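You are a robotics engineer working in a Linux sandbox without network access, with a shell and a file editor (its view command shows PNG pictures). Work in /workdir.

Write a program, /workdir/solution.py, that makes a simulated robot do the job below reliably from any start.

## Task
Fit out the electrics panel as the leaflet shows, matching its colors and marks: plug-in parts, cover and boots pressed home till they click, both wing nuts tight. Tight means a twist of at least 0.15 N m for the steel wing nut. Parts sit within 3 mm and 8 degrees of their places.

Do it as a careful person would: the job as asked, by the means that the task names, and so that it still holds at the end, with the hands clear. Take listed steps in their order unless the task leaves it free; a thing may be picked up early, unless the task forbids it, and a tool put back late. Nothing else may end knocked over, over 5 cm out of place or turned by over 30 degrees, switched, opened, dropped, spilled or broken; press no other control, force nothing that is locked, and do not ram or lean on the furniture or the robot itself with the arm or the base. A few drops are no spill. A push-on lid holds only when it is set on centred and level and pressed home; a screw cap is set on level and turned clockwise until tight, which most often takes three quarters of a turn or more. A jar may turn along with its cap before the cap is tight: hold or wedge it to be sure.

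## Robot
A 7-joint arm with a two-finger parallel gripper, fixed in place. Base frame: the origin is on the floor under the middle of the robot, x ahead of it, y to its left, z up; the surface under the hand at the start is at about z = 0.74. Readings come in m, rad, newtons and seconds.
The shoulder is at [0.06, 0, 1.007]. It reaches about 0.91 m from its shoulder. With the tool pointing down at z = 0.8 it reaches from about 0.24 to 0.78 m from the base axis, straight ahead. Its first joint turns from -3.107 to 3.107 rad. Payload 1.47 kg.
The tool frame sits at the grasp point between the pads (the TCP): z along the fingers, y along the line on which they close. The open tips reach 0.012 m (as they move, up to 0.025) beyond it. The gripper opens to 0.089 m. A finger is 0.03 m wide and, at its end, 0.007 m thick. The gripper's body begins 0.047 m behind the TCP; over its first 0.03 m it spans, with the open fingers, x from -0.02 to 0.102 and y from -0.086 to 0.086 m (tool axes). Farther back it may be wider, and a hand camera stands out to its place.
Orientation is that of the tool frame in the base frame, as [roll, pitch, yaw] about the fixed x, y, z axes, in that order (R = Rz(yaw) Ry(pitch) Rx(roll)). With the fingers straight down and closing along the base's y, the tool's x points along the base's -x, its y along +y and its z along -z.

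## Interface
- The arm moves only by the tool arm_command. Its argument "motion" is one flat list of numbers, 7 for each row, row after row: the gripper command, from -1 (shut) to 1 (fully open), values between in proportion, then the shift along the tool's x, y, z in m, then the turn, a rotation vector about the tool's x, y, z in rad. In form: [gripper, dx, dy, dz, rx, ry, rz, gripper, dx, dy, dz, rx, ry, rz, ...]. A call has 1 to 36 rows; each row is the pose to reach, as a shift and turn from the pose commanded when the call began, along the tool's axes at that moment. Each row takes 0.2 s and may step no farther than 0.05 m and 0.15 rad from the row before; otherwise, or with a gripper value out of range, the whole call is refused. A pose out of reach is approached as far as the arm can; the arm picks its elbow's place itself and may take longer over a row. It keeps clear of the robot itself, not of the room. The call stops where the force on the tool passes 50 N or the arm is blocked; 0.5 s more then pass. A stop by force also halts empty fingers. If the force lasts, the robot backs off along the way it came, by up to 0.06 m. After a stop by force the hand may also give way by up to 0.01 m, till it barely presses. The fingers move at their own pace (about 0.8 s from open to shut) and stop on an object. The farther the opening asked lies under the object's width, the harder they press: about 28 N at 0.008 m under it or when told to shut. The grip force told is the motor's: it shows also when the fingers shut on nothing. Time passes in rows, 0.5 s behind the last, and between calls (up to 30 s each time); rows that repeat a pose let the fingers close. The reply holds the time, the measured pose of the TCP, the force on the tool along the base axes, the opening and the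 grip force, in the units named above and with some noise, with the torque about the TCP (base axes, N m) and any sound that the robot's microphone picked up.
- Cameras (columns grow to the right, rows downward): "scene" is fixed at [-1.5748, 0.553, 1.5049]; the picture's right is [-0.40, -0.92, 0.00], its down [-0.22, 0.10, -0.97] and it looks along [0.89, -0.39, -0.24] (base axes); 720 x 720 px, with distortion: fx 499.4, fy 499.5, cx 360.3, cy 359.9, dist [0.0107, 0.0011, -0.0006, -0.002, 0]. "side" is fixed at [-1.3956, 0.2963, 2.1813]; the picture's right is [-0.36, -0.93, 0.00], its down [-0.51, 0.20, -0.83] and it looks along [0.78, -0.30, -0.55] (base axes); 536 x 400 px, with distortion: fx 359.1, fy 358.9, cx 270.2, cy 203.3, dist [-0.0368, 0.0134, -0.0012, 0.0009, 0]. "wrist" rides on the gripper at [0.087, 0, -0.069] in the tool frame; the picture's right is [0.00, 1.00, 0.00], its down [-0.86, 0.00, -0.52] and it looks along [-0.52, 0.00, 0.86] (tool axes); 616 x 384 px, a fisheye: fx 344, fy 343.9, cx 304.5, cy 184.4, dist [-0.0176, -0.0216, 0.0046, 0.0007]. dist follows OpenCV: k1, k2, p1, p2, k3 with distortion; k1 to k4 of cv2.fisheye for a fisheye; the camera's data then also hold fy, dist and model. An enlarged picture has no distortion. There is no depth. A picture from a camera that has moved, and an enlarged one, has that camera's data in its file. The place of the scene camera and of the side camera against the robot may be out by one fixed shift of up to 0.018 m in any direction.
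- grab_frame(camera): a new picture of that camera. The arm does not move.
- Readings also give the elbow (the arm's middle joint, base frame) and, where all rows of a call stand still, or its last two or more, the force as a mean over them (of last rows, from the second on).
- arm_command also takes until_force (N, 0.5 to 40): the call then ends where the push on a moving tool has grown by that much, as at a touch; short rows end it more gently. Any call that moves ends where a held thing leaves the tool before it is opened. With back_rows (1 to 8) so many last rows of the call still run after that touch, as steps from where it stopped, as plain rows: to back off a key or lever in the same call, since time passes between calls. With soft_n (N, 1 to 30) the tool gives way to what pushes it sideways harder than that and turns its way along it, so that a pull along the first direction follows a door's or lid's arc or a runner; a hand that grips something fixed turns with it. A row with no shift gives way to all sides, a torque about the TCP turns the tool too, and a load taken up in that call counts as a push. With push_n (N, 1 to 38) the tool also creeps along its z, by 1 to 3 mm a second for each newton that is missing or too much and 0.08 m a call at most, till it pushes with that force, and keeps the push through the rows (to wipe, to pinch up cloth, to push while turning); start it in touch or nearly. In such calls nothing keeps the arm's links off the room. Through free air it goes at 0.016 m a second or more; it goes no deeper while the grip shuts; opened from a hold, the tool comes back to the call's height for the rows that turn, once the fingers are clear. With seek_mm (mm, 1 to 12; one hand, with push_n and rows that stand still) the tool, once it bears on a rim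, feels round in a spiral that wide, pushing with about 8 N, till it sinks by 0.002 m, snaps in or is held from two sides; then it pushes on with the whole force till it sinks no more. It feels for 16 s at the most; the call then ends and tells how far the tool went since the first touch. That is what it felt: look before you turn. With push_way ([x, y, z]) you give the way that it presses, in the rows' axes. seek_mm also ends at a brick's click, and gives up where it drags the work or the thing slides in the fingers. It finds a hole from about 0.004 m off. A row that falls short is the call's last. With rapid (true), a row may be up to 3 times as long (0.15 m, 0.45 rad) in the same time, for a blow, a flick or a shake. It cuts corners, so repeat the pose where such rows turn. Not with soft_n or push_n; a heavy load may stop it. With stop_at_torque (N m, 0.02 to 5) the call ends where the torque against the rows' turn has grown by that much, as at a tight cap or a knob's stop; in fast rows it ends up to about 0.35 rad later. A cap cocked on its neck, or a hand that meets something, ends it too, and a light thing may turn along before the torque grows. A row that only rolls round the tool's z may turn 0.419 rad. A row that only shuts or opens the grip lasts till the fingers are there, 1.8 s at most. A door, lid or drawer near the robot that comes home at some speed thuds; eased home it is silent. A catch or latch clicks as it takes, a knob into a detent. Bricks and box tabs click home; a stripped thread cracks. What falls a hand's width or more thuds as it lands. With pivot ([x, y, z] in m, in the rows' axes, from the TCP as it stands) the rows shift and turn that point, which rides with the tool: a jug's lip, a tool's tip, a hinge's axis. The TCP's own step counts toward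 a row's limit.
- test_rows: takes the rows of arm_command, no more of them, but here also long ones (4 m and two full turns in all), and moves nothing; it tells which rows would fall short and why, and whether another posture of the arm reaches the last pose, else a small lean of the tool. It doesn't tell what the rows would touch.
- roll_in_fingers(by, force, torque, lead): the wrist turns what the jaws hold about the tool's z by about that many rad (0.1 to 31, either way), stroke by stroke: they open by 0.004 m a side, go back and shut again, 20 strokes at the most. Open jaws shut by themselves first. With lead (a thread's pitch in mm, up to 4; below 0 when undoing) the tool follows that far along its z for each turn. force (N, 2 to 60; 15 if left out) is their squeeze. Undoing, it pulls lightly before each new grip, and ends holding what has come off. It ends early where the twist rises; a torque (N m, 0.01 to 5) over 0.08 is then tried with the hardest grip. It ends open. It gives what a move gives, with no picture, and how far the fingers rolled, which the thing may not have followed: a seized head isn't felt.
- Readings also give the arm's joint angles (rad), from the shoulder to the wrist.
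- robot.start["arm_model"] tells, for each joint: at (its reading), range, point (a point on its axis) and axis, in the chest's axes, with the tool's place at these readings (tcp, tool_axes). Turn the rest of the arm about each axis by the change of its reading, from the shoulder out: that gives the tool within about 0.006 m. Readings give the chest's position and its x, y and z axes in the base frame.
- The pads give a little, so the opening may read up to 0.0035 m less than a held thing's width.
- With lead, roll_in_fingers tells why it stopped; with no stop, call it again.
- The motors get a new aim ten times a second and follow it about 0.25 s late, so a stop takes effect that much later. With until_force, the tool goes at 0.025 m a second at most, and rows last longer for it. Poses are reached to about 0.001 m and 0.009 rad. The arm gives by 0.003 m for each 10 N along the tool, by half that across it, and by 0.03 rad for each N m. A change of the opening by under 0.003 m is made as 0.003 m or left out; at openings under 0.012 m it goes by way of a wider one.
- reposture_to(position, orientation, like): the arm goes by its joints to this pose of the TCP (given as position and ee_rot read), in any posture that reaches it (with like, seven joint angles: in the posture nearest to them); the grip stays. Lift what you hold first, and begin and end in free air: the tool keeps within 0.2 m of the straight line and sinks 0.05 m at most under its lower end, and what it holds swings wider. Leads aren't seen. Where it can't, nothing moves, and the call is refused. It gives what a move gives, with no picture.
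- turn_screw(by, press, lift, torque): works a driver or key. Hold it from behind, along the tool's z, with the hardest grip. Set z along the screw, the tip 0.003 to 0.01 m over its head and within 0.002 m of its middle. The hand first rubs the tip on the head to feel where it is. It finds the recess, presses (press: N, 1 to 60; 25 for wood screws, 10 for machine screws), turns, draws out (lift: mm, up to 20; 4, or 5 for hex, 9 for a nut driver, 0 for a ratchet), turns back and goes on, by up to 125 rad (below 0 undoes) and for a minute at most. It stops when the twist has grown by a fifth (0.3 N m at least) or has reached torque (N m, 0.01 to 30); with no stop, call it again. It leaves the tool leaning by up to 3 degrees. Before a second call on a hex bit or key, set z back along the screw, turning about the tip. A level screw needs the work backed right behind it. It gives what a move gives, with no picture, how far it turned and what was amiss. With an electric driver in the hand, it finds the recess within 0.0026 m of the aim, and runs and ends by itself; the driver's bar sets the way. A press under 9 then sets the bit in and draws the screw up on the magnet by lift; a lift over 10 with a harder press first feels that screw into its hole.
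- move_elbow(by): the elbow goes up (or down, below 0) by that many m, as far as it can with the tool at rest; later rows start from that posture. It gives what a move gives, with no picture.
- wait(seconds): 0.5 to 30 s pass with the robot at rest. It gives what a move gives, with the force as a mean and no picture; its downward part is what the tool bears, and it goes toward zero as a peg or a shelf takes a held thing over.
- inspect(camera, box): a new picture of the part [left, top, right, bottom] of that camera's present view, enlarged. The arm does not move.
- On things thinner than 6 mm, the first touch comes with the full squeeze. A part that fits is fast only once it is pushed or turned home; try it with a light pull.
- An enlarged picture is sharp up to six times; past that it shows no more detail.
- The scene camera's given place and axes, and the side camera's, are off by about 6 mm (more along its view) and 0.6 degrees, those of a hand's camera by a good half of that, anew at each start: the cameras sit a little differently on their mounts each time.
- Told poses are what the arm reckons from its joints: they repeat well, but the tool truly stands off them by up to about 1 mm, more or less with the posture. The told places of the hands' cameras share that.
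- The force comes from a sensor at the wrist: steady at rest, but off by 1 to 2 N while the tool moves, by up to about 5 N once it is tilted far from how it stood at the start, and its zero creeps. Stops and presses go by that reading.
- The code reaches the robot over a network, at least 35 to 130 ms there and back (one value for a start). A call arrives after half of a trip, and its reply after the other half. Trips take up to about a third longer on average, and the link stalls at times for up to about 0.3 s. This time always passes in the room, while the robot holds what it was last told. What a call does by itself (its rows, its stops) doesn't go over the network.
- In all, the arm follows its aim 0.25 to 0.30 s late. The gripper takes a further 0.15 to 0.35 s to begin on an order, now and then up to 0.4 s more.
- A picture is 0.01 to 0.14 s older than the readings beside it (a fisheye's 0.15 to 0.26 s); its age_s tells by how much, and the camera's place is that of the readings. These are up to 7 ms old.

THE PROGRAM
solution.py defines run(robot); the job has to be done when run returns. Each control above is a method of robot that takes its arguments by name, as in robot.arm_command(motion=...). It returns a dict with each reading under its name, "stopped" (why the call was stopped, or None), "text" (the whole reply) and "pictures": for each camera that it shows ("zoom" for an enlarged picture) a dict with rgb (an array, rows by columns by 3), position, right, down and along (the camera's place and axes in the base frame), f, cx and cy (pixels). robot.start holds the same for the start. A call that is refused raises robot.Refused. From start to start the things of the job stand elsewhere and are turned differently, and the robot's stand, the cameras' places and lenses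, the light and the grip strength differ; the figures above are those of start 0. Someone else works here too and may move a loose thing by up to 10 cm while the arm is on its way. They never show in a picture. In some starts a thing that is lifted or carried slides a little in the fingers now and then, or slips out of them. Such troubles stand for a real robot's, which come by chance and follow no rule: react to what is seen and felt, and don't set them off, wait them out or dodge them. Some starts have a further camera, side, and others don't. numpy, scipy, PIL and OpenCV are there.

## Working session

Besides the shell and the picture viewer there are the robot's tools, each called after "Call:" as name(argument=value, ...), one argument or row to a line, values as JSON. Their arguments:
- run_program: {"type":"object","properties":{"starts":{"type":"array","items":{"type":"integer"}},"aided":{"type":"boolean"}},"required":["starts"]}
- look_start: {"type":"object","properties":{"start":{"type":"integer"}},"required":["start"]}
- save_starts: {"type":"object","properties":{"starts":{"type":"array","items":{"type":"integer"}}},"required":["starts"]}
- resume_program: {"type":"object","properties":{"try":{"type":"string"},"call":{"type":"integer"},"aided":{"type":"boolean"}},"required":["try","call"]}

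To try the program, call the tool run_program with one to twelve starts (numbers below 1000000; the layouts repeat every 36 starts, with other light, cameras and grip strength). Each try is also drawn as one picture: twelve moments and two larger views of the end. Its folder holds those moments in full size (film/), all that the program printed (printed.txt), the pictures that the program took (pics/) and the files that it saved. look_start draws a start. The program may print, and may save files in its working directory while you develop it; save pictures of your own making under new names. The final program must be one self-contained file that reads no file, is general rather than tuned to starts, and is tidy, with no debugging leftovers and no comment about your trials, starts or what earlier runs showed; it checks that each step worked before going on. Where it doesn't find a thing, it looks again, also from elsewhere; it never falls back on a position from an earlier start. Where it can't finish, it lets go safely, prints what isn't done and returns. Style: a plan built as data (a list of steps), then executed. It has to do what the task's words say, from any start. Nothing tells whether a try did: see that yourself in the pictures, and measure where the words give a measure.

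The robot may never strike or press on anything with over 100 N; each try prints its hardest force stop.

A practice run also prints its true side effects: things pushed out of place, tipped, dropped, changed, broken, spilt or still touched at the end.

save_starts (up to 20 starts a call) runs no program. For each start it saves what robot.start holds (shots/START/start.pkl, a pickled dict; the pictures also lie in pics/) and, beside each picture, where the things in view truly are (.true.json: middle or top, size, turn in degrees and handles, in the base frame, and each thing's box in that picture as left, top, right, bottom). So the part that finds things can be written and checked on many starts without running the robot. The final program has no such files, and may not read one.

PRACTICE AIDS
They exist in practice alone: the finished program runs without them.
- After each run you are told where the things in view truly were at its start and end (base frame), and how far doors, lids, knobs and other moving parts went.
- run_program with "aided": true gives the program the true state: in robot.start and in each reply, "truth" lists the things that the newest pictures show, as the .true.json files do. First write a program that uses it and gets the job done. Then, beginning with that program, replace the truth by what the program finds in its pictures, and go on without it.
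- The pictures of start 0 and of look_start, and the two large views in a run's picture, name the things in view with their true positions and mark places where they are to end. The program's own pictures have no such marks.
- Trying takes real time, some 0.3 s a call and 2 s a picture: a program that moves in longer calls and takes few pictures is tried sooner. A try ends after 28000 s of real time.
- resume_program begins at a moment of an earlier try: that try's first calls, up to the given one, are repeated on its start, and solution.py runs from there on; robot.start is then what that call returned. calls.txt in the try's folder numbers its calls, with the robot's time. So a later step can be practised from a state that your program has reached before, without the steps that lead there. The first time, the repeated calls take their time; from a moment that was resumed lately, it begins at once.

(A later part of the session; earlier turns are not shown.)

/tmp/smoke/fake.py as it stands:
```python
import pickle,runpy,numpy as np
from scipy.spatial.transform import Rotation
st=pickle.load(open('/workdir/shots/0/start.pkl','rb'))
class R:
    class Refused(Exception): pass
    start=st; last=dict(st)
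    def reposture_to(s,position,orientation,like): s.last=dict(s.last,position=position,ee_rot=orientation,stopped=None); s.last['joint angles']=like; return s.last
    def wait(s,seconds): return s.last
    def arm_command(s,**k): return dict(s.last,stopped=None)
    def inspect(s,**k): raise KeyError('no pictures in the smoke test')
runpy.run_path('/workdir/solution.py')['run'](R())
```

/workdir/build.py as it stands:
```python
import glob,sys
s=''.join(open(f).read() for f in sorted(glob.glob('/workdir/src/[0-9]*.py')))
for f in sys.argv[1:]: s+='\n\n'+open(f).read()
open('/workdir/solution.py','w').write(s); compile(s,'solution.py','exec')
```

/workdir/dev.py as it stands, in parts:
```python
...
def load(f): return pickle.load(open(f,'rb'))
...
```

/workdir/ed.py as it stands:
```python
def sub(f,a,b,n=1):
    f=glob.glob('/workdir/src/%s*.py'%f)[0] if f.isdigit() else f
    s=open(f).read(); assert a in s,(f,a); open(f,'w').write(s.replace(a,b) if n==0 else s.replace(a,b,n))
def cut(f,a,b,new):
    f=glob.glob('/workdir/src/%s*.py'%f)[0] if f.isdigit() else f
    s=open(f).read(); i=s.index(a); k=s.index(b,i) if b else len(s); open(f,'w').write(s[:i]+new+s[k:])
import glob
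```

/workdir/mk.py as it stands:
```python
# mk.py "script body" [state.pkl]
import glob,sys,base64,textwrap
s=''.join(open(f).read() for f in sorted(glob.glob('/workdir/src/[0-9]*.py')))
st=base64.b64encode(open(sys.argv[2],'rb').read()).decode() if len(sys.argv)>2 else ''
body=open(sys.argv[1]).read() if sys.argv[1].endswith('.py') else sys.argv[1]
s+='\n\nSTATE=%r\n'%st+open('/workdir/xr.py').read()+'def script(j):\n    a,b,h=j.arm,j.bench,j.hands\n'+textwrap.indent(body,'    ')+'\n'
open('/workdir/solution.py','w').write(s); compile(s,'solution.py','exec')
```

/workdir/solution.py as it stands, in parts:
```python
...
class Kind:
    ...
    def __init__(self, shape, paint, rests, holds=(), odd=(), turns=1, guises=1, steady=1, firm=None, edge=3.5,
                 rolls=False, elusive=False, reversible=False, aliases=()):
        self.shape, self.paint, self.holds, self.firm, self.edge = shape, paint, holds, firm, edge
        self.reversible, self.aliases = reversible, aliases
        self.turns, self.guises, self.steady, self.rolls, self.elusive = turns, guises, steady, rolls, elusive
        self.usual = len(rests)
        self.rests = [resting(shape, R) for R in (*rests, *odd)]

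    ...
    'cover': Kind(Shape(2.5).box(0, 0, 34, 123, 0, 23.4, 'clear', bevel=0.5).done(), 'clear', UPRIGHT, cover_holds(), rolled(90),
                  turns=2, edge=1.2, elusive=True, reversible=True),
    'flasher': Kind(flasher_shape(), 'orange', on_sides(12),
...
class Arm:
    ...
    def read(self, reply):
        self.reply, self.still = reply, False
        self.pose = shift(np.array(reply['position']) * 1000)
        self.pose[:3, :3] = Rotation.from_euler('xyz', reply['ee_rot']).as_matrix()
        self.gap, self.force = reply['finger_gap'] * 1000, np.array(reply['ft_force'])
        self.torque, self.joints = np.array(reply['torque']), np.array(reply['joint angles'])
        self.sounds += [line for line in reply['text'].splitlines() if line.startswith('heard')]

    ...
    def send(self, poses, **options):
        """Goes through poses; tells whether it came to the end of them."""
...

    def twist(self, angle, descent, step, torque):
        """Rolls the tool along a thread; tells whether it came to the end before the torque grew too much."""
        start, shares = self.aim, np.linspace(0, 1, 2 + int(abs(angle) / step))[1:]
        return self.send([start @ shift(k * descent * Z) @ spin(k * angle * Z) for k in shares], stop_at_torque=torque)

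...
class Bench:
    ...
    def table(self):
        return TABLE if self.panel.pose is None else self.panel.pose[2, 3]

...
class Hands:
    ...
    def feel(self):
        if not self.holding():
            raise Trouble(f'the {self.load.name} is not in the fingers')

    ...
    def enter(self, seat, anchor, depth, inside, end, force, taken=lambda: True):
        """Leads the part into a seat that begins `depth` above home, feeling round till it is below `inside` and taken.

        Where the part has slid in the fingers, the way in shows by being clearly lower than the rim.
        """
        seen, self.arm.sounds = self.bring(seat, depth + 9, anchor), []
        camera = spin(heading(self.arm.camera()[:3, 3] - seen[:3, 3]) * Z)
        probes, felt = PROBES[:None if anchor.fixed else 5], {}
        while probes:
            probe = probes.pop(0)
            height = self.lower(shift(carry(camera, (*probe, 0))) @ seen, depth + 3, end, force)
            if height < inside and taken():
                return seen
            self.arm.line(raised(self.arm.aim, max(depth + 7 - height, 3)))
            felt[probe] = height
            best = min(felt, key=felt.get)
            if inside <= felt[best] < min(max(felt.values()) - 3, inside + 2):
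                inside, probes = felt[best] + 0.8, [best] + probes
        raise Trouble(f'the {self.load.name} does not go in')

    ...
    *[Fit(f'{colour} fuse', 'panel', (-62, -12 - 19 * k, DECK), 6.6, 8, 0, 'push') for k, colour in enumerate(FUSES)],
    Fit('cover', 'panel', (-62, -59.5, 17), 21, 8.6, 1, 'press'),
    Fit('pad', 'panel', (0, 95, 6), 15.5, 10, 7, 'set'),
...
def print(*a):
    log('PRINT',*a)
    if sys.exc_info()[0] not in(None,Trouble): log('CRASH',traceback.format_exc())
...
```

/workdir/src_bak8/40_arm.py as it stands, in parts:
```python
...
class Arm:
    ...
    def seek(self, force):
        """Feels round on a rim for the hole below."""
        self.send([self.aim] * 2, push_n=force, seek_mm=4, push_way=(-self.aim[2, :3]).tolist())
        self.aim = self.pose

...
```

```bash
cd /workdir; cp -r src src_bak12; cat > e.py <<'EOF'
exec(open('/workdir/ed.py').read())
sub('40','''    def twist(self, angle''','''    def seek(self):
        """Feels round on a rim, pressing lightly, till the held part sinks in; tells how far it sank."""
        before = self.pose[2, 3]
        self.send([self.aim] * 2, push_n=8, seek_mm=3)
        self.aim = self.pose
        return before - self.pose[2, 3]

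    def twist(self, angle''')
sub('25','rolls=False, elusive=False, reversible=False, aliases=()):','rolls=False, elusive=False, reversible=False, snug=False, aliases=()):')
sub('25','self.reversible, self.aliases = reversible, aliases','self.reversible, self.snug, self.aliases = reversible, snug, aliases')
sub('25','turns=2, edge=1.2, elusive=True, reversible=True),','turns=2, edge=1.2, elusive=True, reversible=True, snug=True),')
sub('60','''            if height < inside and taken():
                return seen
''','''            if self.load.kind.snug and 5 < height < 15:
                height -= self.arm.seek()
                self.feel()
            if height < inside and taken():
                return seen
''')
sub('70',"(-62, -59.5, 17), 21, 8.6, 1, 'press')","(-62, -59.5, 17), 21, 6.8, 1, 'press')")
EOF
python3 e.py; python3 build.py; awk 'length>130{print FILENAME": "FNR": "length}' solution.py; python3 -m pyflakes solution.py 2>&1 | head; wc solution.py; cat src/50_bench.py
```

```text
solution.py: 1763: 138
python3.13: No module named pyflakes
  2285  14654 116070 solution.py


# ---------------------------------------------------------------- what is where

SURE, LIKELY, FAINT, GLIMPSE = 0.4, 0.33, 0.26, 0.19


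class Thing:
    def __init__(self, name, pose=None):
        self.name, self.kind, self.pose = name, KINDS[name], pose
        self.shape, self.fixed, self.handled, self.jammed = self.kind.shape, False, False, False
        self.last, self.haunts, self.guesses, self.enough = None, [], [], SURE

    def lose(self):
        if self.pose is not None:
            self.last, self.haunts, self.pose = self.pose, [self.middle()], None

    def middle(self):
        return carry(self.pose, self.shape.middle)


class Bench:
    """The things on the table, and the looking that keeps track of them."""

    def __init__(self, arm):
        self.arm, self.tint = arm, None
        self.panel = Thing('panel')
        self.panel.fixed = True
        self.things = [self.panel]

    def known(self, *without):
        return [thing for thing in self.things if thing.pose is not None and thing not in without]

    def named(self, name):
        return next(thing for thing in self.things if thing.name == name)

    def others(self, *without):
        return [(thing.shape, thing.pose) for thing in self.known(*without)]

    def table(self):
        return TABLE if self.panel.pose is None else self.panel.pose[2, 3]

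    def obstacles(self, *without):
        top = (np.array([[0, 0, self.table() - 100]]), np.eye(3)[None], np.array([[2000, 2000, 100]]))
        return joined([top, self.clutter(*without)]) if self.known(*without) else top

    def clutter(self, *without):
        """Boxes round the things, with some room to spare sideways: more for loose ones than for fitted ones."""
        things = self.known(*without)
        centres, axes, halves = joined([moved(thing.shape.cases, thing.pose) for thing in things])
        spare = np.concatenate([[1.0 if thing.fixed else 2.0] * len(thing.shape.corners) for thing in things])
        return centres, axes, halves + spare[:, None] * (np.abs(axes[:, 2]) < 0.95)

    def view(self, points, margin):
        arm = self.arm
        picture = arm.picture(points, margin)
        return View(picture, arm.mount, [(hand_shape(round(arm.gap)), arm.pose)], self.tint)

    def look(self, point, margin, *without):
        """A view in which the edges of the big things that are known count for little."""
        view = self.view(point, margin)
        for shape, T in self.others(*without):
            if shape.radius > 30:
                view.discount(shape, T)
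        return view

    def face(self, point, distance, side, tilt):
        """Brings the camera to look at a point from one side, or from as near to that as the arm can."""
        obstacles = self.obstacles()
        tries = [(turn, tip) for turn in (0, 25, -25, 50, -50, 90, -90, 150) for tip in (0, -15, 15, -30, 30, -45, -60, -80)]
        for turn, tip in sorted(tries, key=lambda t: abs(t[0]) * (0.3 + np.sin(tilt)) + abs(t[1]) * 1.5):
            towards, slant = side + turn * DEG, tilt + tip * DEG
            T = hand_pose((0, 0, 0), towards, 20 * DEG - slant)
            T[:3, 3] = point + distance * (level(towards) * np.sin(slant) + Z * np.cos(slant)) - carry(T, LENS[:3, 3])
            if abs(slant) > 56 * DEG or clearance(moved(hand_boxes(89), T), obstacles, horizon=16)[0] < 15:
                continue
            if self.arm.chain.reaches(T):
                try:
                    return self.arm.travel(T, obstacles)
                except Trouble:
                    continue
        raise Trouble('the camera cannot get there')

    def find_panel(self):
        kind = self.panel.kind
        for angle in (20, 60, -25, 105, -70):
            point = 520 * level(angle * DEG) + TABLE * Z
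            self.face(point, 560, angle * DEG, 0)
            view = self.view(point, 300)
            rough = [T for _, spot, _ in blobs(KINDS['ignition unit'], view, TABLE + DECK, 3)
                     for _, T in sweep(kind, view, shift(spot - DECK * Z), 110)[:2]]
            rated = ranked((rating(kind, T, [view]), T) for T in (settle(kind, T, [view]) for T in rough))
            if rated and rated[0][0] > 0.45:
                T = rated[0][1]
                self.panel.pose = frame(level(heading(T[:3, 0])), Z, T[:3, 3])
                return
        raise Trouble('the panel is nowhere to be seen')

    def calibrate(self):
        """Measures the panel's place and the camera's seat from four sides."""
        arm, views, fingers = self.arm, [], []
        centre, ahead = carry(self.panel.pose, (0, 0, 15)), heading(self.panel.pose[:3, 0])
        for side, tilt in ((115, 38), (0, 0), (0, 35), (-115, 38)):
            self.face(centre, 380, ahead + side * DEG, tilt * DEG)
            views.append(self.view(centre, 140))
        self.face(carry(self.panel.pose, (60, -330, 0)), 300, ahead, 0)
        for gap in (24, 70):
            arm.grip(gap)
            view = self.view(carry(arm.pose, (0, 0, 5)), gap / 2 + 18)
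            view.cover = []
            fingers.append((view, hand_shape(round(arm.gap, 1)), arm.pose, None))
        self.measure(views, fingers)

    def measure(self, views, fingers):
        kind, mount, T = self.panel.kind, self.arm.mount, self.panel.pose
        for _ in range(2):
            shown = [fit(PANEL, align(kind, T, view, 28), [view], (8, 8, 8, 2, 2, 2), (5, 4, 3, 2, 1.5, 1)) for view in views]
            sightings = [(view, PANEL, None, inverse(view.pose) @ pose) for view, pose in zip(views, shown)]
            mount, T = fit_mount(sightings, mount, T, (40, 10, 3))
        mount, T = fit_mount([(view, PANEL, None, None) for view in views] + fingers, mount, T, (3, 2, 1.5, 1, 0.7, 0.5))
        if min(rating(kind, T, [view]) for view in views) < 0.55:
            raise Trouble('the panel could not be measured')
        self.arm.mount, self.panel.pose = mount, T

    def floor(self, thing, point):
        """The height of what a thing would lie on at a point."""
        if thing.shape.radius > 60 and not thing.handled:
            rest = self.named('rest').pose
            on_rest = rest is None or np.linalg.norm(carry(rest, (-30, 0, 0))[:2] - point[:2]) < 50
            return self.table() + RIB * (on_rest and thing.name in ('pad', 'bar'))
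        bearers = [other for other in self.known(thing) if other.fixed or other.name in ('rest', 'rack', 'cradle')]
        centres, axes, halves = joined([moved(other.shape.cases, other.pose) for other in bearers])
        local = np.einsum('kij,ki->kj', axes, np.c_[point[:2] - centres[:, :2], np.zeros(len(centres))])
        tops = centres[:, 2] + (np.abs(axes[:, 2]) * halves).sum(1)
        broad = (halves * (np.abs(axes[:, 2]) < 0.95)).max(1) > 4
        return tops[broad & (np.abs(local) < halves).all(1)].max(initial=self.table())

    def landing(self, thing, eye, point):
        """Where the line of sight to a point first meets a thing lying on what is there."""
        rise = point[2] - self.floor(thing, np.zeros(3))
        for height in np.arange(105, 0, -3) if thing.handled else ():
            spot = point + (eye - point) * height / (eye - point)[2]
            if self.floor(thing, spot) + rise > spot[2]:
                return spot
        return point

    def grounded(self, thing):
        """A thing's pose, set level and exactly on what it lies on if its measured one is near to that."""
        middle, T = thing.middle(), thing.kind.levelled(thing.pose)
        square = apart(T, thing.pose)[1] < 9 * DEG
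        T = T if square else thing.pose
        foot = T[:3, 3] if thing.kind.firm and T[2, 2] > 0.98 else min(carry(T, thing.shape.hull), key=lambda point: point[2])
        sunk = self.floor(thing, middle if square else foot) - foot[2]
        return shift(sunk * Z) @ T if -4 < sunk < (8 if thing.shape.radius > 60 and not thing.handled else 3) else T

    def grounds(self, thing, point):
        """What a thing near a point may lie on: each level that is there, and a ramp where it can lean on a low edge."""
        ways = np.array([X, Y, -X, -Y]) @ self.panel.pose[:3, :3].T
        floors = np.array([self.floor(thing, point + 8 * way) for way in ways]).round(1)
        grounds = [shift(*point[:2], floor) for floor in set(floors)]
        if 3 < np.ptp(floors) < 8:
            uphill = unit((floors - floors.min()) @ ways)
            grounds.append(shift(*point[:2], floors.max() - 2) @ spin(24 * DEG * cross(uphill, Z)))
        return grounds

    def guess(self, thing, view, views, point, reach):
        """The likeliest pose of a thing near a point, with its rating; one that may have fallen may lean in any way."""
        kind, others = thing.kind, self.others(thing)
        views = [v for v in views if v is view or v.holds(v.project(point), -thing.shape.radius * v.scale(point) / 2)]
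        poses = [(odds, settle(kind, T, views, others, 5.0 if len(views) > 1 else 0.5))
                 for ground in self.grounds(thing, point) for odds, T in sweep(kind, view, ground, reach, others)]
        rated = ranked((odds * self.credit(thing, T, views), T) for odds, T in poses)
        for second in [v for v in views if v is not view and thing.handled and rated[0][0] < 0.5][:1]:
            rated += [(0.8 * self.credit(thing, T, views), T) for T in tumble(kind, view, second, point, reach, others)]
        return ranked(rated)[0]

    def places(self, thing, views, count):
        """The places, so many on the panel and so many off it, where the views show most of a thing's paint."""
        kind, places = thing.kind, []
        top = self.floor(thing, np.zeros(3)) + carry(kind.rests[0], kind.shape.hull)[:, 2].max() * 0.8
        masks = [(other.shape, other.pose) for other in self.known(thing, self.panel)
                 if not thing.handled or other.kind.paint == kind.paint or other.shape.radius < 20]
        masks += [] if thing.handled else [(SOCKET_ROW, self.panel.pose)]
        spots = [(merit * (1 - np.abs(view.project(point) / view.rgb.shape[0] - 0.5).max() ** 4 * 8), point, bare, view)
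                 for view in views for merit, point, bare in blobs(kind, view, top, 20, masks)]
        for _, point, bare, view in ranked(spots):
            x, y, _ = carry(inverse(self.panel.pose), point)
            inside = abs(x) < 108 and abs(y - 3) < 162
            tried = sum(np.linalg.norm(point - other) < 0.8 * kind.shape.radius for other, _ in places)
            fresh = tried < (2 if kind.shape.radius > 30 else 1)
            if (inside or bare > 0.2) and fresh and sum(inside == where for _, where in places) < count:
                places.append((point, inside))
                yield self.landing(thing, view.eye, point), view

    def candidates(self, thing, views, count, wanted=1):
        """Rated poses of a thing at the likely places, till there are as many plain sightings as are wanted."""
        found, plain = [], []
        for point, view in self.places(thing, views, count):
            merit, T = self.guess(thing, view, views, point, 0.75 * thing.shape.radius)
            found.append((merit, T))
            if merit > 0.56 and not self.clashes(thing, T) and all(apart(T, other)[0] > 30 for other in plain):
                plain.append(T)
            if len(plain) == wanted:
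                break
        return found

    def take_stock(self, things, views):
        """Finds things in the views, giving each place to the sort that fits it best; tells which are in doubt."""
        sorts, sure = {thing.name: thing for thing in things}, []
        found = [(merit, T, name) for name, sort in sorts.items() for merit, T in
                 self.candidates(sort, views, 5 if sort.shape.radius > 30 else 8, sum(t.name == name for t in things))]
        for merit, T, name in ranked(found):
            thing = next((thing for thing in things if thing.name == name and thing.pose is None), None)
            if thing and merit > 0.18 and not self.clashes(thing, T):
                thing.pose = T
                sure += [thing] * int(merit > SURE)
        return [thing for thing in things if thing not in sure]

    def clashes(self, thing, T):
        """Whether a thing at this pose would lie deep inside another."""
        core, depth = moved(thing.shape.cases, T), max(4.5, thing.shape.radius / 4)
        return any(clearance(core, moved(other.shape.cases, other.pose))[0] < -depth
                   or np.linalg.norm(other.middle() - carry(T, thing.shape.middle)) < 5 for other in self.known(thing))

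    def buried(self, thing, T):
        """Whether too much of a thing's body would be inside the table or inside other things."""
        body = thing.shape.corners[0]
        points = carry(T, body - (body - body.mean(0)) * np.minimum(4 / np.ptp(body, axis=0), 0.45))
        inside = [shape.contains(pose, points) for shape, pose in self.others(thing) if len(shape.edges)]
        share = np.any([points[:, 2] < self.table() - 2, *inside], axis=0).mean()
        sunk = carry(T, thing.shape.hull)[:, 2].min() < self.table() - 6.5
        return sunk or share > 0.7 or share > 0.2 and self.clashes(thing, T)

    def credit(self, thing, T, views):
        """A pose's rating, lowered where it is mostly hidden or buried, or may be just a printed mark of its colour."""
        kind, others = thing.kind, self.others(thing)
        marks = np.vstack([carry(other.pose, other.shape.spots[0][other.shape.spots[3] == kind.paint])
                           for other in self.known(thing) if other.fixed and other.kind.paint != kind.paint])
        body = carry(T, kind.shape.spots[0][kind.shape.spots[3] == kind.paint].mean(0))
        printed = (np.linalg.norm((marks - body) * (1, 1, 0.15), axis=1) < 5.6).any()
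        odds = exposure(kind.shape, T, views, others) * (0.4 if self.buried(thing, T) else 1.0) * (0.6 if printed else 1.0)
        return odds * rating(kind, T, views, others)

    def overlook(self):
        """Pictures of the whole table from above."""
        views = []
        for k, y in enumerate((-440, -220, 0, 220, 440)):
            for x in (-120, 130)[::1 if k % 2 else -1]:
                point = carry(self.panel.pose, (x, y, 0))
                self.face(point, 520, heading(point), 0)
                views.append(self.look(point, 165))
        return views

    def survey(self, groups):
        """Finds all things, one group after the other, and looks closely at those in doubt."""
        self.things = [self.panel]
        views, doubtful = self.overlook(), []
        self.tint = np.median([view.tint for view in views], axis=0)
        for view in views:
            view.tint = self.tint
        self.things += [Thing('leaflet', find_leaflet(self.panel.pose, views)), Thing('rest')]
        for names in groups:
            self.things += [Thing(name) for name in names]
            doubtful += self.take_stock(self.things[-len(names):], views)
            if 'bar' in names:
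                self.infer_rest()
        for thing in doubtful:
            with contextlib.suppress(Trouble):
                self.locate(thing)

    def infer_rest(self):
        """The wooden rest is mostly hidden, but the pad and the bar on it tell where it is."""
        pad, bar = self.named('pad').pose, self.named('bar').pose
        if pad is None or bar is None:
            raise Trouble('the pad and the bar are not to be seen')
        side = np.sign(pad[:3, 1] @ (pad - bar)[:3, 3])
        self.named('rest').pose = frame(level(heading(side * pad[:3, 1])), Z, np.r_[pad[:2, 3], self.table()])

    def refine(self, thing, T, views):
        """The rating and pose of the best fit near a pose, among those that look alike."""
        kind, others = thing.kind, self.others(thing)
        rough = fit(kind.shape, T, views, (6, 6, 6, 10, 10, 10), (6, 4, 3, 2, 1), others)
        starts = [(pose, (3, 3, 3, 8, 8, 8), 0.0) for pose in (T, *kind.lookalikes(rough))]
        starts += [(kind.levelled(pose), (3, 3, 3, 0.1, 0.1, 8), 0.05) for pose, _, _ in starts]
        poses = [(fit(kind.shape, T, views, slack, (3, 2, 1.4, 1, 0.6, 0.4), others), bonus) for T, slack, bonus in starts]
        return ranked((self.credit(thing, T, views) + bonus, T) for T, bonus in poses)[0]

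    def examine(self, thing):
        """Looks at a thing closely from two sides, measures its pose and rates it."""
        middle, radius = thing.middle(), thing.shape.radius
        lying = abs(thing.pose[2, 2]) < 0.7
        side, views = heading(thing.pose[:3, 2] if lying else middle), []
        turn = 100 * DEG * np.sign(np.sin(heading(middle) - side) + 1e-9)
        for towards in (side, side + turn):
            self.face(middle, 190 + 1.5 * radius, towards, 32 * DEG)
            views.append(self.look(middle, radius + 10, thing))
        merit, thing.pose = self.refine(thing, thing.pose, views)
        if merit < 0.6:
            other = self.refine(thing, self.guess(thing, views[0], views, middle, 0.7 * radius)[1], views)
            merit, thing.pose = other if other[0] > merit + 0.06 else (merit, thing.pose)
        if thing.name == 'cover' and thing.handled:
            thing.pose = mouth_first(thing.pose, views)
        thing.pose = self.grounded(thing)
        return merit

    def search(self, thing, point):
        """Candidates for a thing round a point."""
        views = []
        for turn in (-70, 70):
            self.face(point, 450, heading(point) + turn * DEG, 14 * DEG)
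            views.append(self.look(point, 135 + thing.shape.radius))
        return [self.guess(thing, views[0], views, point, thing.shape.radius)] + self.candidates(thing, views, 6, 2)

    def leads(self, thing):
        """Poses worth a close look: where a thing was, near there, and then anywhere on the table."""
        if thing.last is not None:
            yield thing.last
        for point in thing.haunts + [None]:
            found = self.candidates(thing, self.overlook(), 10, 3) if point is None \
                else self.search(thing, np.r_[point[:2], self.floor(thing, point)])
            yield from [T for merit, T in ranked(found) if merit > 0.18 and not self.clashes(thing, T)][:3]

    def locate(self, thing):
        """Makes sure of where a thing lies, settling for a faint likeness only when there is no better one."""
        thing.lose()
        seen = []
        for T in self.leads(thing):
            if any(apart(T, other)[0] < 3 and apart(T, other)[1] < 0.3 for _, other in seen):
                continue
            thing.pose = T
            merit = self.examine(thing)
            seen.append((merit, thing.pose))
            stray = np.linalg.norm(thing.middle() - carry(T, thing.shape.middle))
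            expected = T is thing.last and stray < max(5, thing.shape.radius / 5)
            if merit > (thing.enough if expected else max(thing.enough, LIKELY) if T is thing.last else SURE):
                return
            thing.pose = None
        faint = [(merit * 0.7 ** sum(apart(T, old)[0] < 10 for old in thing.guesses), merit, T)
                 for merit, T in seen if merit > FAINT]
        if not faint:
            raise Trouble(f'the {thing.name} is nowhere to be seen')
        _, merit, thing.pose = ranked(faint)[0]
        thing.guesses.append(thing.pose)
        thing.enough = 0.85 * merit
```

```bash
cd /workdir; sed -n 1755,1770p solution.py; df -h /workdir | tail -1; du -sh runs
```

```text
                ways.append((30 * min(room.min(), 1) + 40 * toppling - 10 * (foot - end[2]) - length
                             - 30 * link(spot, [spot], 6.0).cost + 25 * self.chance.random(), way))
        return [way for merit, way in ranked(ways) if merit > -np.inf]

    def drags(self, thing):
        """Ways to move a part with a fingertip: from behind it if there is room, or else from on top."""
        obstacles, hull = self.bench.obstacles(thing), carry(thing.pose, thing.shape.hull)
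        body, top = moved(thing.shape.cases, thing.pose), hull[hull[:, 2] > hull[:, 2].max() - 1].mean(0)
        floors = [self.bench.table() + height for height in (1.5, 7.5) if hull[:, 2].min() - 3 < self.bench.table() + height < top[2] - 2]
        ways = self.ways(thing, obstacles)
        for way, floor in itertools.product(ways, floors):
            for T, gap in self.fingerings(np.r_[thing.middle()[:2], floor], way):
                steps = np.outer(np.arange(thing.shape.radius + 24), -unit(way))
                gaps = clearance(moved(hand_boxes(gap), T), body, steps)
                if gaps.min() < -1.5 and gaps[-1] > 2.5:
                    back = steps[np.flatnonzero(gaps <= 2.5)[-1] + 1]
/dev/vda        252G   27G   55G  34% /
26G	runs
```

```bash
cd /workdir; cat > e.py <<'EOF'
exec(open('/workdir/ed.py').read())
sub('55','''        floors = [self.bench.table() + height for height in (1.5, 7.5) if hull[:, 2].min() - 3 < self.bench.table() + height < top[2] - 2]
''','''        floors = [floor for floor in self.bench.table() + np.array([1.5, 7.5]) if hull[:, 2].min() - 3 < floor < top[2] - 2]
''')
EOF
python3 e.py; python3 mk.py "whole(j)"; cd /tmp/smoke; rm -f log.txt; timeout 300 python3 fake.py >/dev/null 2>&1; grep Error log.txt | sort | uniq -c; cd /workdir; python3 build.py; awk 'length>130{print FILENAME": "FNR": "length}' solution.py
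python3 - <<'EOF'
import ast,re,collections
s=open('/workdir/solution.py').read(); t=ast.parse(s)
names=collections.Counter(re.findall(r'[A-Za-z_][A-Za-z_0-9]*',s))
for n in ast.walk(t):
    if isinstance(n,(ast.FunctionDef,ast.ClassDef)) and names[n.name]<2: print('unused def',n.name)
    if isinstance(n,ast.Name) and isinstance(n.ctx,ast.Store) and names[n.id]<2: print('unused name',n.id,n.lineno)
    if isinstance(n,ast.Attribute) and isinstance(n.ctx,ast.Store) and names[n.attr]<2: print('unused attr',n.attr,n.lineno)
# unused locals
for f in ast.walk(t):
    if isinstance(f,ast.FunctionDef):
        st={n.id for n in ast.walk(f) if isinstance(n,ast.Name) and isinstance(n.ctx,ast.Store)}|{a.arg for a in f.args.args}
        ld={n.id for n in ast.walk(f) if isinstance(n,ast.Name) and isinstance(n.ctx,ast.Load)}
        u=st-ld-{'_','self'}
        if u: print(f.name,u)
EOF
grep -n '#' solution.py | head -60
```

```text
      6     def inspect(s,**k): raise KeyError('no pictures in the smoke test')
      6 KeyError: 'no pictures in the smoke test'
15:# ---------------------------------------------------------------- geometry
260:# ---------------------------------------------------------------- the kit (mm)
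568:# ---------------------------------------------------------------- pictures
570:# Colours as shares of the table's, the spread of their hue and of their lightness, and how far shade deepens
571:# and glare bleaches them.
936:# ---------------------------------------------------------------- the arm
1206:# ---------------------------------------------------------------- what is where
1550:# ---------------------------------------------------------------- choosing grips
1794:# ---------------------------------------------------------------- handling
2108:# ---------------------------------------------------------------- the job
2110:# Parts that lie on or against the panel are moved off it while it is still bare.
2112:# A part's seat is given in the frame of what it goes on. It meets that `depth` above home, has surely
2113:# entered below `inside`, and is let go no higher than `proud`.
2115:# A nut is turned until it bears the torque, then undone by an angle.
2130:    # One nut alone would tip the bar, so both are run down first and then tightened in turn.
```

Call:
run_program(
  starts=[189,190,201,208,249,220,221,222,223],
)

```text
start 189: the program ran to its end; ended at 2017 s after 1394 calls; force stops 0; side effects: none; picture: runs/056_start189/film.png
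truly, at the start (base frame, m): battery pad middle [0.501, 0.457, 0.758], turned -97.0 degrees; small battery middle [0.474, 0.231, 0.786], turned -75.0 degrees; hold-down bar middle [0.493, 0.391, 0.758], turned -97.0 degrees; steel wing nut middle [0.263, 0.142, 0.746], turned 33.0 degrees; red terminal boot middle [0.598, 0.167, 0.747], turned -125.0 degrees; steel wing nut middle [0.322, 0.241, 0.746], turned 179.0 degrees; black terminal boot middle [0.362, 0.425, 0.747], turned 83.0 degrees; beige fuse middle [0.503, -0.321, 0.743], turned 83.0 degrees; red fuse middle [0.549, -0.392, 0.743], turned 80.0 degrees; blue fuse middle [0.377, -0.198, 0.743], turned 110.0 degrees; yellow fuse middle [0.254, 0.032, 0.743], turned -129.0 degrees; white fuse middle [0.639, -0.31, 0.743], turned -140.0 degrees; green fuse middle [0.357, -0.329, 0.743], turned -139.0 degrees; relay middle [0.418, -0.299, 0.754], turned -115.0 degrees; relay middle [0.361, -0.444, 0.754], turned -35.0 degrees; relay middle [0.255, -0.108, 0.754], turned -165.0 degrees
truly, at the end (base frame, m): battery pad middle [0.419, 0.112, 0.749], turned 90.0 degrees; small battery middle [0.42, 0.112, 0.798], turned -89.0 degrees; hold-down bar middle [0.42, 0.112, 0.84], turned -89.0 degrees; steel wing nut middle [0.49, 0.112, 0.851], turned -30.0 degrees; red terminal boot middle [0.459, 0.094, 0.844], turned -119.0 degrees; steel wing nut middle [0.35, 0.112, 0.851], turned -33.0 degrees; black terminal boot middle [0.383, 0.093, 0.844], turned 122.0 degrees; beige fuse middle [0.358, -0.052, 0.769], turned -90.0 degrees; red fuse middle [0.359, -0.014, 0.769], turned -90.0 degrees; blue fuse middle [0.359, -0.071, 0.769], turned -91.0 degrees; yellow fuse middle [0.358, -0.033, 0.769],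 turned -91.0 degrees; white fuse middle [0.359, -0.09, 0.769], turned 90.0 degrees; green fuse middle [0.359, 0.005, 0.769], turned 90.0 degrees; relay middle [0.414, 0.028, 0.773], turned -90.0 degrees; relay middle [0.414, -0.017, 0.773], turned -90.0 degrees; relay middle [0.414, -0.062, 0.773], turned -90.0 degrees
trying again: the ignition unit is not where it was
trying again: the relay does not go in
the panel is fitted out

start 190: the program ran to its end; ended at 2315 s after 1628 calls; force stops 0; side effects: none; picture: runs/056_start190/film.png
truly, at the start (base frame, m): battery pad middle [0.13, 0.611, 0.758], turned -47.0 degrees; small battery middle [0.362, 0.599, 0.786], turned 124.0 degrees; hold-down bar middle [0.175, 0.563, 0.758], turned -47.0 degrees; steel wing nut middle [0.16, 0.396, 0.746], turned 161.0 degrees; red terminal boot middle [0.253, 0.76, 0.747], turned 53.0 degrees; steel wing nut middle [0.273, 0.37, 0.746], turned 143.0 degrees; black terminal boot middle [0.208, 0.414, 0.747], turned -45.0 degrees; beige fuse middle [0.339, 0.317, 0.745], turned -150.0 degrees; red fuse middle [0.419, 0.144, 0.743], turned -69.0 degrees; yellow fuse middle [0.412, 0.199, 0.743], turned 40.0 degrees; white fuse middle [0.454, 0.066, 0.743], turned -126.0 degrees; green fuse middle [0.534, -0.008, 0.743], turned 167.0 degrees; relay middle [0.65, 0.342, 0.754], turned -56.0 degrees; relay middle [0.773, 0.255, 0.754], turned -18.0 degrees; relay middle [0.615, -0.072, 0.754], turned -49.0 degrees; flasher middle [0.671, 0.111, 0.755], turned -177.0 degrees
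truly, at the end (base frame, m): battery pad middle [0.36, 0.447, 0.749], turned 135.0 degrees; small battery middle [0.359, 0.446, 0.798], turned -45.0 degrees; hold-down bar middle [0.359, 0.447, 0.84], turned -45.0 degrees; steel wing nut middle [0.409, 0.496, 0.851], turned 15.0 degrees; red terminal boot middle [0.399, 0.46, 0.844], turned 108.0 degrees; steel wing nut middle [0.31, 0.397, 0.851], turned 171.0 degrees; black terminal boot middle [0.346, 0.406, 0.844], turned 74.0 degrees; beige fuse middle [0.432, 0.288, 0.769], turned 134.0 degrees; red fuse middle [0.405, 0.314, 0.769], turned -46.0 degrees; blue fuse middle [0.445, 0.274, 0.769], turned 134.0 degrees; yellow fuse middle [0.418, 0.301, 0.769], turned 134.0 degrees; white fuse middle [0.459, 0.261, 0.769], turned 135.0 degrees; green fuse middle [0.391, 0.328, 0.769], turned -46.0 degrees; relay middle [0.446, 0.351, 0.773], turned -45.0 degrees; relay middle [0.414, 0.383, 0.773], turned -45.0 degrees; relay middle [0.478, 0.32, 0.773], turned -45.0 degrees
trying again: the relay does not go in
trying again: the blue fuse does not go in
trying again: the arm fell short (the held thing left the tool; the commanded pose is now the measured one)
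the panel is fitted out

start 201: the program ran to its end; ended at 2398 s after 1573 calls; force stops 0; side effects: none; picture: runs/056_start201/film.png
truly, at the start (base frame, m): battery pad middle [0.249, 0.718, 0.758], turned -58.0 degrees; small battery middle [0.005, 0.658, 0.786], turned 15.0 degrees; hold-down bar middle [0.284, 0.662, 0.758], turned -58.0 degrees; steel wing nut middle [0.26, 0.349, 0.746], turned -177.0 degrees; red terminal boot middle [0.32, 0.391, 0.747], turned 133.0 degrees; steel wing nut middle [0.146, 0.491, 0.746], turned -34.0 degrees; black terminal boot middle [0.247, 0.415, 0.747], turned -108.0 degrees; beige fuse middle [0.439, 0.482, 0.749], turned 178.0 degrees; red fuse middle [0.59, 0.035, 0.743], turned -120.0 degrees; blue fuse middle [0.536, 0.271, 0.743], turned -142.0 degrees; yellow fuse middle [0.679, 0.333, 0.743], turned 35.0 degrees; white fuse middle [0.439, 0.299, 0.749], turned -108.0 degrees; green fuse middle [0.469, 0.361, 0.749], turned 153.0 degrees; relay middle [0.411, 0.223, 0.754], turned 7.0 degrees; relay middle [0.568, 0.495, 0.754], turned 144.0 degrees; relay middle [0.747, 0.362, 0.754], turned 73.0 degrees
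truly, at the end (base frame, m): battery pad middle [0.36, 0.517, 0.749], turned -45.0 degrees; small battery middle [0.36, 0.517, 0.798], turned -45.0 degrees; hold-down bar middle [0.359, 0.518, 0.84], turned -44.0 degrees; steel wing nut middle [0.409, 0.567, 0.851], turned 15.0 degrees; red terminal boot middle [0.4, 0.531, 0.844], turned -169.0 degrees; steel wing nut middle [0.31, 0.468, 0.851], turned 9.0 degrees; black terminal boot middle [0.346, 0.477, 0.844], turned 41.0 degrees; beige fuse middle [0.432, 0.358, 0.769], turned 134.0 degrees; red fuse middle [0.405, 0.385, 0.769], turned -45.0 degrees; blue fuse middle [0.445, 0.345, 0.769], turned 134.0 degrees; yellow fuse middle [0.418, 0.371, 0.769], turned -46.0 degrees; white fuse middle [0.458, 0.331, 0.769], turned 135.0 degrees; green fuse middle [0.391, 0.398, 0.769], turned 135.0 degrees; relay middle [0.446, 0.422, 0.774], turned -45.0 degrees; relay middle [0.478, 0.39, 0.773], turned -46.0 degrees; relay middle [0.414, 0.454, 0.773], turned -45.0 degrees
trying again: the arm fell short (the held thing left the tool; the commanded pose is now the measured one)
trying again: the ignition unit is not in the fingers
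trying again: the red fuse is not where it was
trying again: the red fuse is not in the fingers
the panel is fitted out

start 208: the program ran to its end; ended at 2198 s after 1500 calls; force stops 0; side effects: none; picture: runs/056_start208/film.png
truly, at the start (base frame, m): battery pad middle [0.337, 0.611, 0.758], turned -64.0 degrees; small battery middle [0.098, 0.65, 0.786], turned 68.0 degrees; hold-down bar middle [0.366, 0.552, 0.758], turned -64.0 degrees; steel wing nut middle [0.314, 0.412, 0.746], turned -124.0 degrees; red terminal boot middle [0.494, 0.55, 0.747], turned 55.0 degrees; steel wing nut middle [0.318, 0.329, 0.746], turned 28.0 degrees; black terminal boot middle [0.219, 0.375, 0.747], turned -75.0 degrees; beige fuse middle [0.434, 0.316, 0.749], turned 35.0 degrees; red fuse middle [0.379, 0.456, 0.743], turned 154.0 degrees; blue fuse middle [0.716, -0.005, 0.743], turned -26.0 degrees; yellow fuse middle [0.709, -0.065, 0.743], turned -161.0 degrees; white fuse middle [0.754, -0.025, 0.743], turned 93.0 degrees; green fuse middle [0.574, 0.11, 0.743], turned -25.0 degrees; relay middle [0.659, 0.066, 0.754], turned -29.0 degrees; relay middle [0.82, -0.118, 0.754], turned 113.0 degrees; relay middle [0.871, 0.114, 0.754], turned 111.0 degrees
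truly, at the end (base frame, m): battery pad middle [0.43, 0.377, 0.749], turned 135.0 degrees; small battery middle [0.43, 0.376, 0.798], turned -45.0 degrees; hold-down bar middle [0.43, 0.375, 0.84], turned -45.0 degrees; steel wing nut middle [0.479, 0.426, 0.851], turned -69.0 degrees; red terminal boot middle [0.47, 0.389, 0.844], turned 158.0 degrees; steel wing nut middle [0.38, 0.327, 0.851], turned 155.0 degrees; black terminal boot middle [0.417, 0.335, 0.844], turned -79.0 degrees; beige fuse middle [0.502, 0.217, 0.769], turned -45.0 degrees; red fuse middle [0.475, 0.244, 0.769], turned -45.0 degrees; blue fuse middle [0.516, 0.203, 0.769], turned -46.0 degrees; yellow fuse middle [0.489, 0.23, 0.769], turned -45.0 degrees; white fuse middle [0.529, 0.19, 0.769], turned -45.0 degrees; green fuse middle [0.462, 0.257, 0.769], turned -45.0 degrees; relay middle [0.549, 0.249, 0.774], turned -45.0 degrees; relay middle [0.517, 0.281, 0.773], turned -44.0 degrees; relay middle [0.485, 0.313, 0.773], turned -44.0 degrees
the panel is fitted out

start 249: the program ran to its end; ended at 2037 s after 1426 calls; force stops 1, the hardest at 50 N; side effects: none; picture: runs/056_start249/film.png
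truly, at the start (base frame, m): battery pad middle [0.172, 0.717, 0.758], turned -59.0 degrees; small battery middle [0.247, 0.553, 0.786], turned -5.0 degrees; hold-down bar middle [0.207, 0.661, 0.758], turned -59.0 degrees; steel wing nut middle [0.09, 0.512, 0.746], turned 1.0 degrees; red terminal boot middle [0.193, 0.318, 0.747], turned -121.0 degrees; steel wing nut middle [0.3, 0.217, 0.746], turned 49.0 degrees; black terminal boot middle [0.162, 0.427, 0.747], turned 73.0 degrees; beige fuse middle [0.593, 0.01, 0.743], turned -136.0 degrees; red fuse middle [0.315, 0.124, 0.743], turned -50.0 degrees; blue fuse middle [0.562, 0.056, 0.743], turned -103.0 degrees; yellow fuse middle [0.24, 0.25, 0.743], turned -75.0 degrees; white fuse middle [0.361, 0.176, 0.743], turned -17.0 degrees; green fuse middle [0.614, -0.029, 0.743], turned 84.0 degrees; relay middle [0.532, 0.116, 0.754], turned -166.0 degrees; relay middle [0.641, 0.085, 0.754], turned 92.0 degrees; relay middle [0.59, 0.294, 0.754], turned 160.0 degrees
truly, at the end (base frame, m): battery pad middle [0.325, 0.411, 0.749], turned 136.0 degrees; small battery middle [0.324, 0.411, 0.798], turned -45.0 degrees; hold-down bar middle [0.324, 0.411, 0.84], turned -44.0 degrees; steel wing nut middle [0.274, 0.362, 0.851], turned -2.0 degrees; red terminal boot middle [0.364, 0.425, 0.844], turned 19.0 degrees; steel wing nut middle [0.373, 0.461, 0.851], turned 15.0 degrees; black terminal boot middle [0.311, 0.371, 0.844], turned 124.0 degrees; beige fuse middle [0.396, 0.252, 0.769], turned -45.0 degrees; red fuse middle [0.369, 0.279, 0.769], turned -46.0 degrees; blue fuse middle [0.41, 0.239, 0.769], turned -46.0 degrees; yellow fuse middle [0.383, 0.265, 0.769], turned -45.0 degrees;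 white fuse middle [0.423, 0.225, 0.769], turned -45.0 degrees; green fuse middle [0.356, 0.293, 0.769], turned -46.0 degrees; relay middle [0.443, 0.284, 0.773], turned -45.0 degrees; relay middle [0.379, 0.348, 0.773], turned -45.0 degrees; relay middle [0.411, 0.316, 0.773], turned -45.0 degrees
trying again: the green fuse does not go in
trying again: the green fuse does not go in
the panel is fitted out

start 220: the program ran to its end; ended at 2278 s after 1529 calls; force stops 1, the hardest at 50 N; side effects: none; picture: runs/056_start220/film.png
truly, at the start (base frame, m): battery pad middle [0.114, 0.721, 0.758], turned -73.0 degrees; small battery middle [0.298, 0.639, 0.786], turned -104.0 degrees; hold-down bar middle [0.134, 0.658, 0.758], turned -73.0 degrees; steel wing nut middle [0.254, 0.53, 0.746], turned -10.0 degrees; red terminal boot middle [0.145, 0.492, 0.747], turned -134.0 degrees; steel wing nut middle [-0.06, 0.691, 0.746], turned 31.0 degrees; black terminal boot middle [0.442, 0.549, 0.747], turned -21.0 degrees; beige fuse middle [0.403, 0.267, 0.749], turned 178.0 degrees; red fuse middle [0.597, 0.168, 0.743], turned 138.0 degrees; blue fuse middle [0.506, 0.194, 0.743], turned 45.0 degrees; yellow fuse middle [0.471, 0.234, 0.743], turned -113.0 degrees; white fuse middle [0.366, 0.209, 0.743], turned 27.0 degrees; green fuse middle [0.658, 0.058, 0.743], turned -146.0 degrees; relay middle [0.662, -0.015, 0.754], turned 20.0 degrees; relay middle [0.321, 0.246, 0.754], turned -122.0 degrees; relay middle [0.728, 0.273, 0.754], turned -35.0 degrees
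truly, at the end (base frame, m): battery pad middle [0.325, 0.482, 0.749], turned 135.0 degrees; small battery middle [0.325, 0.482, 0.798], turned -45.0 degrees; hold-down bar middle [0.324, 0.483, 0.84], turned -45.0 degrees; steel wing nut middle [0.373, 0.532, 0.851], turned 15.0 degrees; red terminal boot middle [0.365, 0.496, 0.844], turned -46.0 degrees; steel wing nut middle [0.274, 0.433, 0.851], turned -172.0 degrees; black terminal boot middle [0.311, 0.442, 0.844], turned 22.0 degrees; beige fuse middle [0.396, 0.323, 0.769], turned -46.0 degrees; red fuse middle [0.369, 0.35, 0.769], turned 134.0 degrees; blue fuse middle [0.41, 0.31, 0.769], turned 134.0 degrees; yellow fuse middle [0.383, 0.336, 0.769], turned 134.0 degrees; white fuse middle [0.423, 0.296, 0.769], turned 135.0 degrees; green fuse middle [0.356, 0.363, 0.769], turned -44.0 degrees; relay middle [0.379, 0.419, 0.774], turned -45.0 degrees; relay middle [0.443, 0.355, 0.773], turned -45.0 degrees; relay middle [0.411, 0.387, 0.773], turned -45.0 degrees
trying again: the battery does not go in
trying again: the wing nut binds on its rod
the panel is fitted out

start 221: the program ran to its end; ended at 1927 s after 1358 calls; force stops 2, the hardest at 50 N; side effects: none; picture: runs/056_start221/film.png
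truly, at the start (base frame, m): battery pad middle [0.211, 0.454, 0.758], turned -43.0 degrees; small battery middle [0.402, 0.558, 0.786], turned 20.0 degrees; hold-down bar middle [0.26, 0.409, 0.758], turned -43.0 degrees; steel wing nut middle [0.206, 0.639, 0.746], turned 110.0 degrees; red terminal boot middle [0.089, 0.546, 0.747], turned -149.0 degrees; steel wing nut middle [0.2, 0.538, 0.746], turned -116.0 degrees; black terminal boot middle [0.118, 0.521, 0.747], turned 0.0 degrees; beige fuse middle [0.464, 0.359, 0.749], turned -157.0 degrees; red fuse middle [0.651, 0.235, 0.749], turned -47.0 degrees; blue fuse middle [0.724, -0.069, 0.743], turned 128.0 degrees; yellow fuse middle [0.438, 0.162, 0.743], turned -125.0 degrees; white fuse middle [0.468, 0.11, 0.743], turned 105.0 degrees; green fuse middle [0.749, 0.039, 0.743], turned 165.0 degrees; relay middle [0.627, 0.333, 0.755], turned 51.0 degrees; relay middle [0.343, 0.213, 0.754], turned 42.0 degrees; relay middle [0.84, 0.101, 0.754], turned 47.0 degrees
truly, at the end (base frame, m): battery pad middle [0.43, 0.376, 0.749], turned -45.0 degrees; small battery middle [0.43, 0.377, 0.798], turned -45.0 degrees; hold-down bar middle [0.43, 0.377, 0.84], turned 135.0 degrees; steel wing nut middle [0.479, 0.426, 0.851], turned 15.0 degrees; red terminal boot middle [0.471, 0.39, 0.844], turned -16.0 degrees; steel wing nut middle [0.38, 0.327, 0.851], turned 163.0 degrees; black terminal boot middle [0.417, 0.337, 0.844], turned 39.0 degrees; beige fuse middle [0.502, 0.217, 0.769], turned 134.0 degrees; red fuse middle [0.475, 0.244, 0.769], turned 134.0 degrees; blue fuse middle [0.516, 0.203, 0.769], turned 134.0 degrees; yellow fuse middle [0.489, 0.23, 0.769], turned -46.0 degrees; white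 fuse middle [0.529, 0.19, 0.769], turned 135.0 degrees; green fuse middle [0.462, 0.257, 0.769], turned 135.0 degrees; relay middle [0.549, 0.249, 0.773], turned -45.0 degrees; relay middle [0.517, 0.281, 0.773], turned -45.0 degrees; relay middle [0.485, 0.312, 0.773], turned -45.0 degrees
the panel is fitted out

start 222: the program ran to its end; ended at 1982 s after 1399 calls; force stops 0; side effects: none; picture: runs/056_start222/film.png
truly, at the start (base frame, m): battery pad middle [0.553, 0.373, 0.758], turned -64.0 degrees; small battery middle [0.57, 0.217, 0.786], turned -92.0 degrees; hold-down bar middle [0.582, 0.314, 0.758], turned -64.0 degrees; steel wing nut middle [0.296, 0.199, 0.746], turned 41.0 degrees; red terminal boot middle [0.417, 0.196, 0.747], turned 8.0 degrees; steel wing nut middle [0.348, 0.244, 0.746], turned -94.0 degrees; black terminal boot middle [0.295, 0.414, 0.747], turned 63.0 degrees; beige fuse middle [0.368, -0.328, 0.743], turned -167.0 degrees; red fuse middle [0.338, -0.03, 0.743], turned 104.0 degrees; blue fuse middle [0.4, -0.258, 0.743], turned -153.0 degrees; yellow fuse middle [0.401, -0.543, 0.743], turned 97.0 degrees; white fuse middle [0.317, -0.131, 0.743], turned -17.0 degrees; green fuse middle [0.31, -0.169, 0.743], turned 11.0 degrees; relay middle [0.63, -0.138, 0.754], turned 99.0 degrees; relay middle [0.574, -0.3, 0.754], turned 176.0 degrees; relay middle [0.637, -0.202, 0.754], turned 59.0 degrees
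truly, at the end (base frame, m): battery pad middle [0.47, 0.063, 0.749], turned -90.0 degrees; small battery middle [0.471, 0.062, 0.798], turned -90.0 degrees; hold-down bar middle [0.47, 0.063, 0.84], turned -90.0 degrees; steel wing nut middle [0.4, 0.062, 0.851], turned -52.0 degrees; red terminal boot middle [0.509, 0.043, 0.844], turned 55.0 degrees; steel wing nut middle [0.54, 0.062, 0.851], turned -30.0 degrees; black terminal boot middle [0.433, 0.043, 0.844], turned 150.0 degrees; beige fuse middle [0.409, -0.102, 0.769], turned 89.0 degrees; red fuse middle [0.409, -0.064, 0.769], turned -91.0 degrees; blue fuse middle [0.408, -0.121, 0.769], turned 89.0 degrees; yellow fuse middle [0.409, -0.083, 0.769], turned 89.0 degrees; white fuse middle [0.408, -0.14, 0.769], turned 90.0 degrees; green fuse middle [0.408, -0.045, 0.769], turned -91.0 degrees; relay middle [0.464, -0.022, 0.773], turned -90.0 degrees; relay middle [0.464, -0.112, 0.773], turned -90.0 degrees; relay middle [0.464, -0.067, 0.773], turned -90.0 degrees
trying again: the green fuse does not go in
the panel is fitted out

start 223: the program ran to its end; ended at 1987 s after 1384 calls; force stops 0; side effects: none; picture: runs/056_start223/film.png
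truly, at the start (base frame, m): battery pad middle [0.144, 0.683, 0.758], turned -20.0 degrees; small battery middle [0.26, 0.524, 0.786], turned 151.0 degrees; hold-down bar middle [0.206, 0.661, 0.758], turned -20.0 degrees; steel wing nut middle [-0.041, 0.557, 0.746], turned 101.0 degrees; red terminal boot middle [0.037, 0.521, 0.747], turned -90.0 degrees; steel wing nut middle [0.136, 0.45, 0.746], turned 141.0 degrees; black terminal boot middle [0.177, 0.418, 0.747], turned -21.0 degrees; beige fuse middle [0.653, 0.108, 0.743], turned -14.0 degrees; red fuse middle [0.324, 0.146, 0.743], turned -167.0 degrees; blue fuse middle [0.523, 0.095, 0.743], turned -112.0 degrees; yellow fuse middle [0.248, 0.272, 0.743], turned -15.0 degrees; white fuse middle [0.688, 0.229, 0.743], turned 120.0 degrees; green fuse middle [0.527, 0.247, 0.743], turned 70.0 degrees; relay middle [0.631, -0.067, 0.754], turned -55.0 degrees; relay middle [0.563, 0.342, 0.754], turned 125.0 degrees; relay middle [0.635, 0.314, 0.754], turned 40.0 degrees
truly, at the end (base frame, m): battery pad middle [0.325, 0.412, 0.749], turned 135.0 degrees; small battery middle [0.325, 0.412, 0.798], turned -45.0 degrees; hold-down bar middle [0.324, 0.412, 0.84], turned -45.0 degrees; steel wing nut middle [0.373, 0.461, 0.851], turned 15.0 degrees; red terminal boot middle [0.365, 0.425, 0.844], turned -30.0 degrees; steel wing nut middle [0.274, 0.362, 0.851], turned -10.0 degrees; black terminal boot middle [0.312, 0.371, 0.844], turned 85.0 degrees; beige fuse middle [0.396, 0.252, 0.769], turned -45.0 degrees; red fuse middle [0.369, 0.279, 0.769], turned -45.0 degrees; blue fuse middle [0.409, 0.238, 0.769], turned -46.0 degrees; yellow fuse middle [0.383, 0.266, 0.769], turned -46.0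 degrees; white fuse middle [0.423, 0.225, 0.769], turned -45.0 degrees; green fuse middle [0.356, 0.293, 0.769], turned -45.0 degrees; relay middle [0.379, 0.348, 0.773], turned -45.0 degrees; relay middle [0.443, 0.284, 0.773], turned -44.0 degrees; relay middle [0.411, 0.316, 0.773], turned -45.0 degrees
trying again: the ignition unit does not go in
trying again: the white fuse is not in the fingers
trying again: the battery is not home
the panel is fitted out
```

```bash
cd /workdir; cp solution.py final_056.py; ls runs/056_start189 runs/056_start189/film; du -sh runs/056_start189; python3 -c "
from PIL import Image
print(Image.open('runs/056_start189/film.png').size)"; ls runs/056_start189/pics | tail -5; tail -5 runs/056_start189/calls.txt | cut -c1-300
```

```text
runs/056_start189:
calls.txt
film
film.png
pics
printed.txt
solution.py

runs/056_start189/film:
00_0s.png
01_55s.png
02_148s.png
03_206s.png
04_319s.png
05_489s.png
06_743s.png
07_968s.png
08_1196s.png
09_1399s.png
10_1723s.png
11_2017s.png
82M	runs/056_start189
(1280, 1000)
991_zoom.png
994_zoom.json
994_zoom.png
999_zoom.json
999_zoom.png
1380 2012.7 s arm_command
1381 2013.8 s wait
1382 2014.6 s arm_command
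1383 2015.7 s arm_command
1384 2016.9 s arm_command
```

View /workdir/runs/056_start189/film.png

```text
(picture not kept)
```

```bash
cd /workdir; cat > ends.py <<'EOF'
import sys,glob,cv2,numpy as np
ims=[]
for d in sorted(glob.glob('/workdir/runs/%s_*'%sys.argv[1])):
    im=cv2.imread(d+'/film.png')[600:900,640:1280].copy(); cv2.putText(im,d.split('start')[1],(5,290),0,0.8,(0,0,255),2); ims.append(im)
while len(ims)%3: ims.append(ims[0]*0)
cv2.imwrite('/workdir/m.png',np.vstack([np.hstack(ims[k:k+3]) for k in range(0,len(ims),3)]))
EOF
python3 ends.py 056; for d in runs/056_*; do ls $d/pics | sort -n | tail -1; done
```

```text
1440_zoom.png
1679_zoom.png
1624_zoom.png
1547_zoom.png
1578_zoom.png
1403_zoom.png
1449_zoom.png
1433_zoom.png
1476_zoom.png
```

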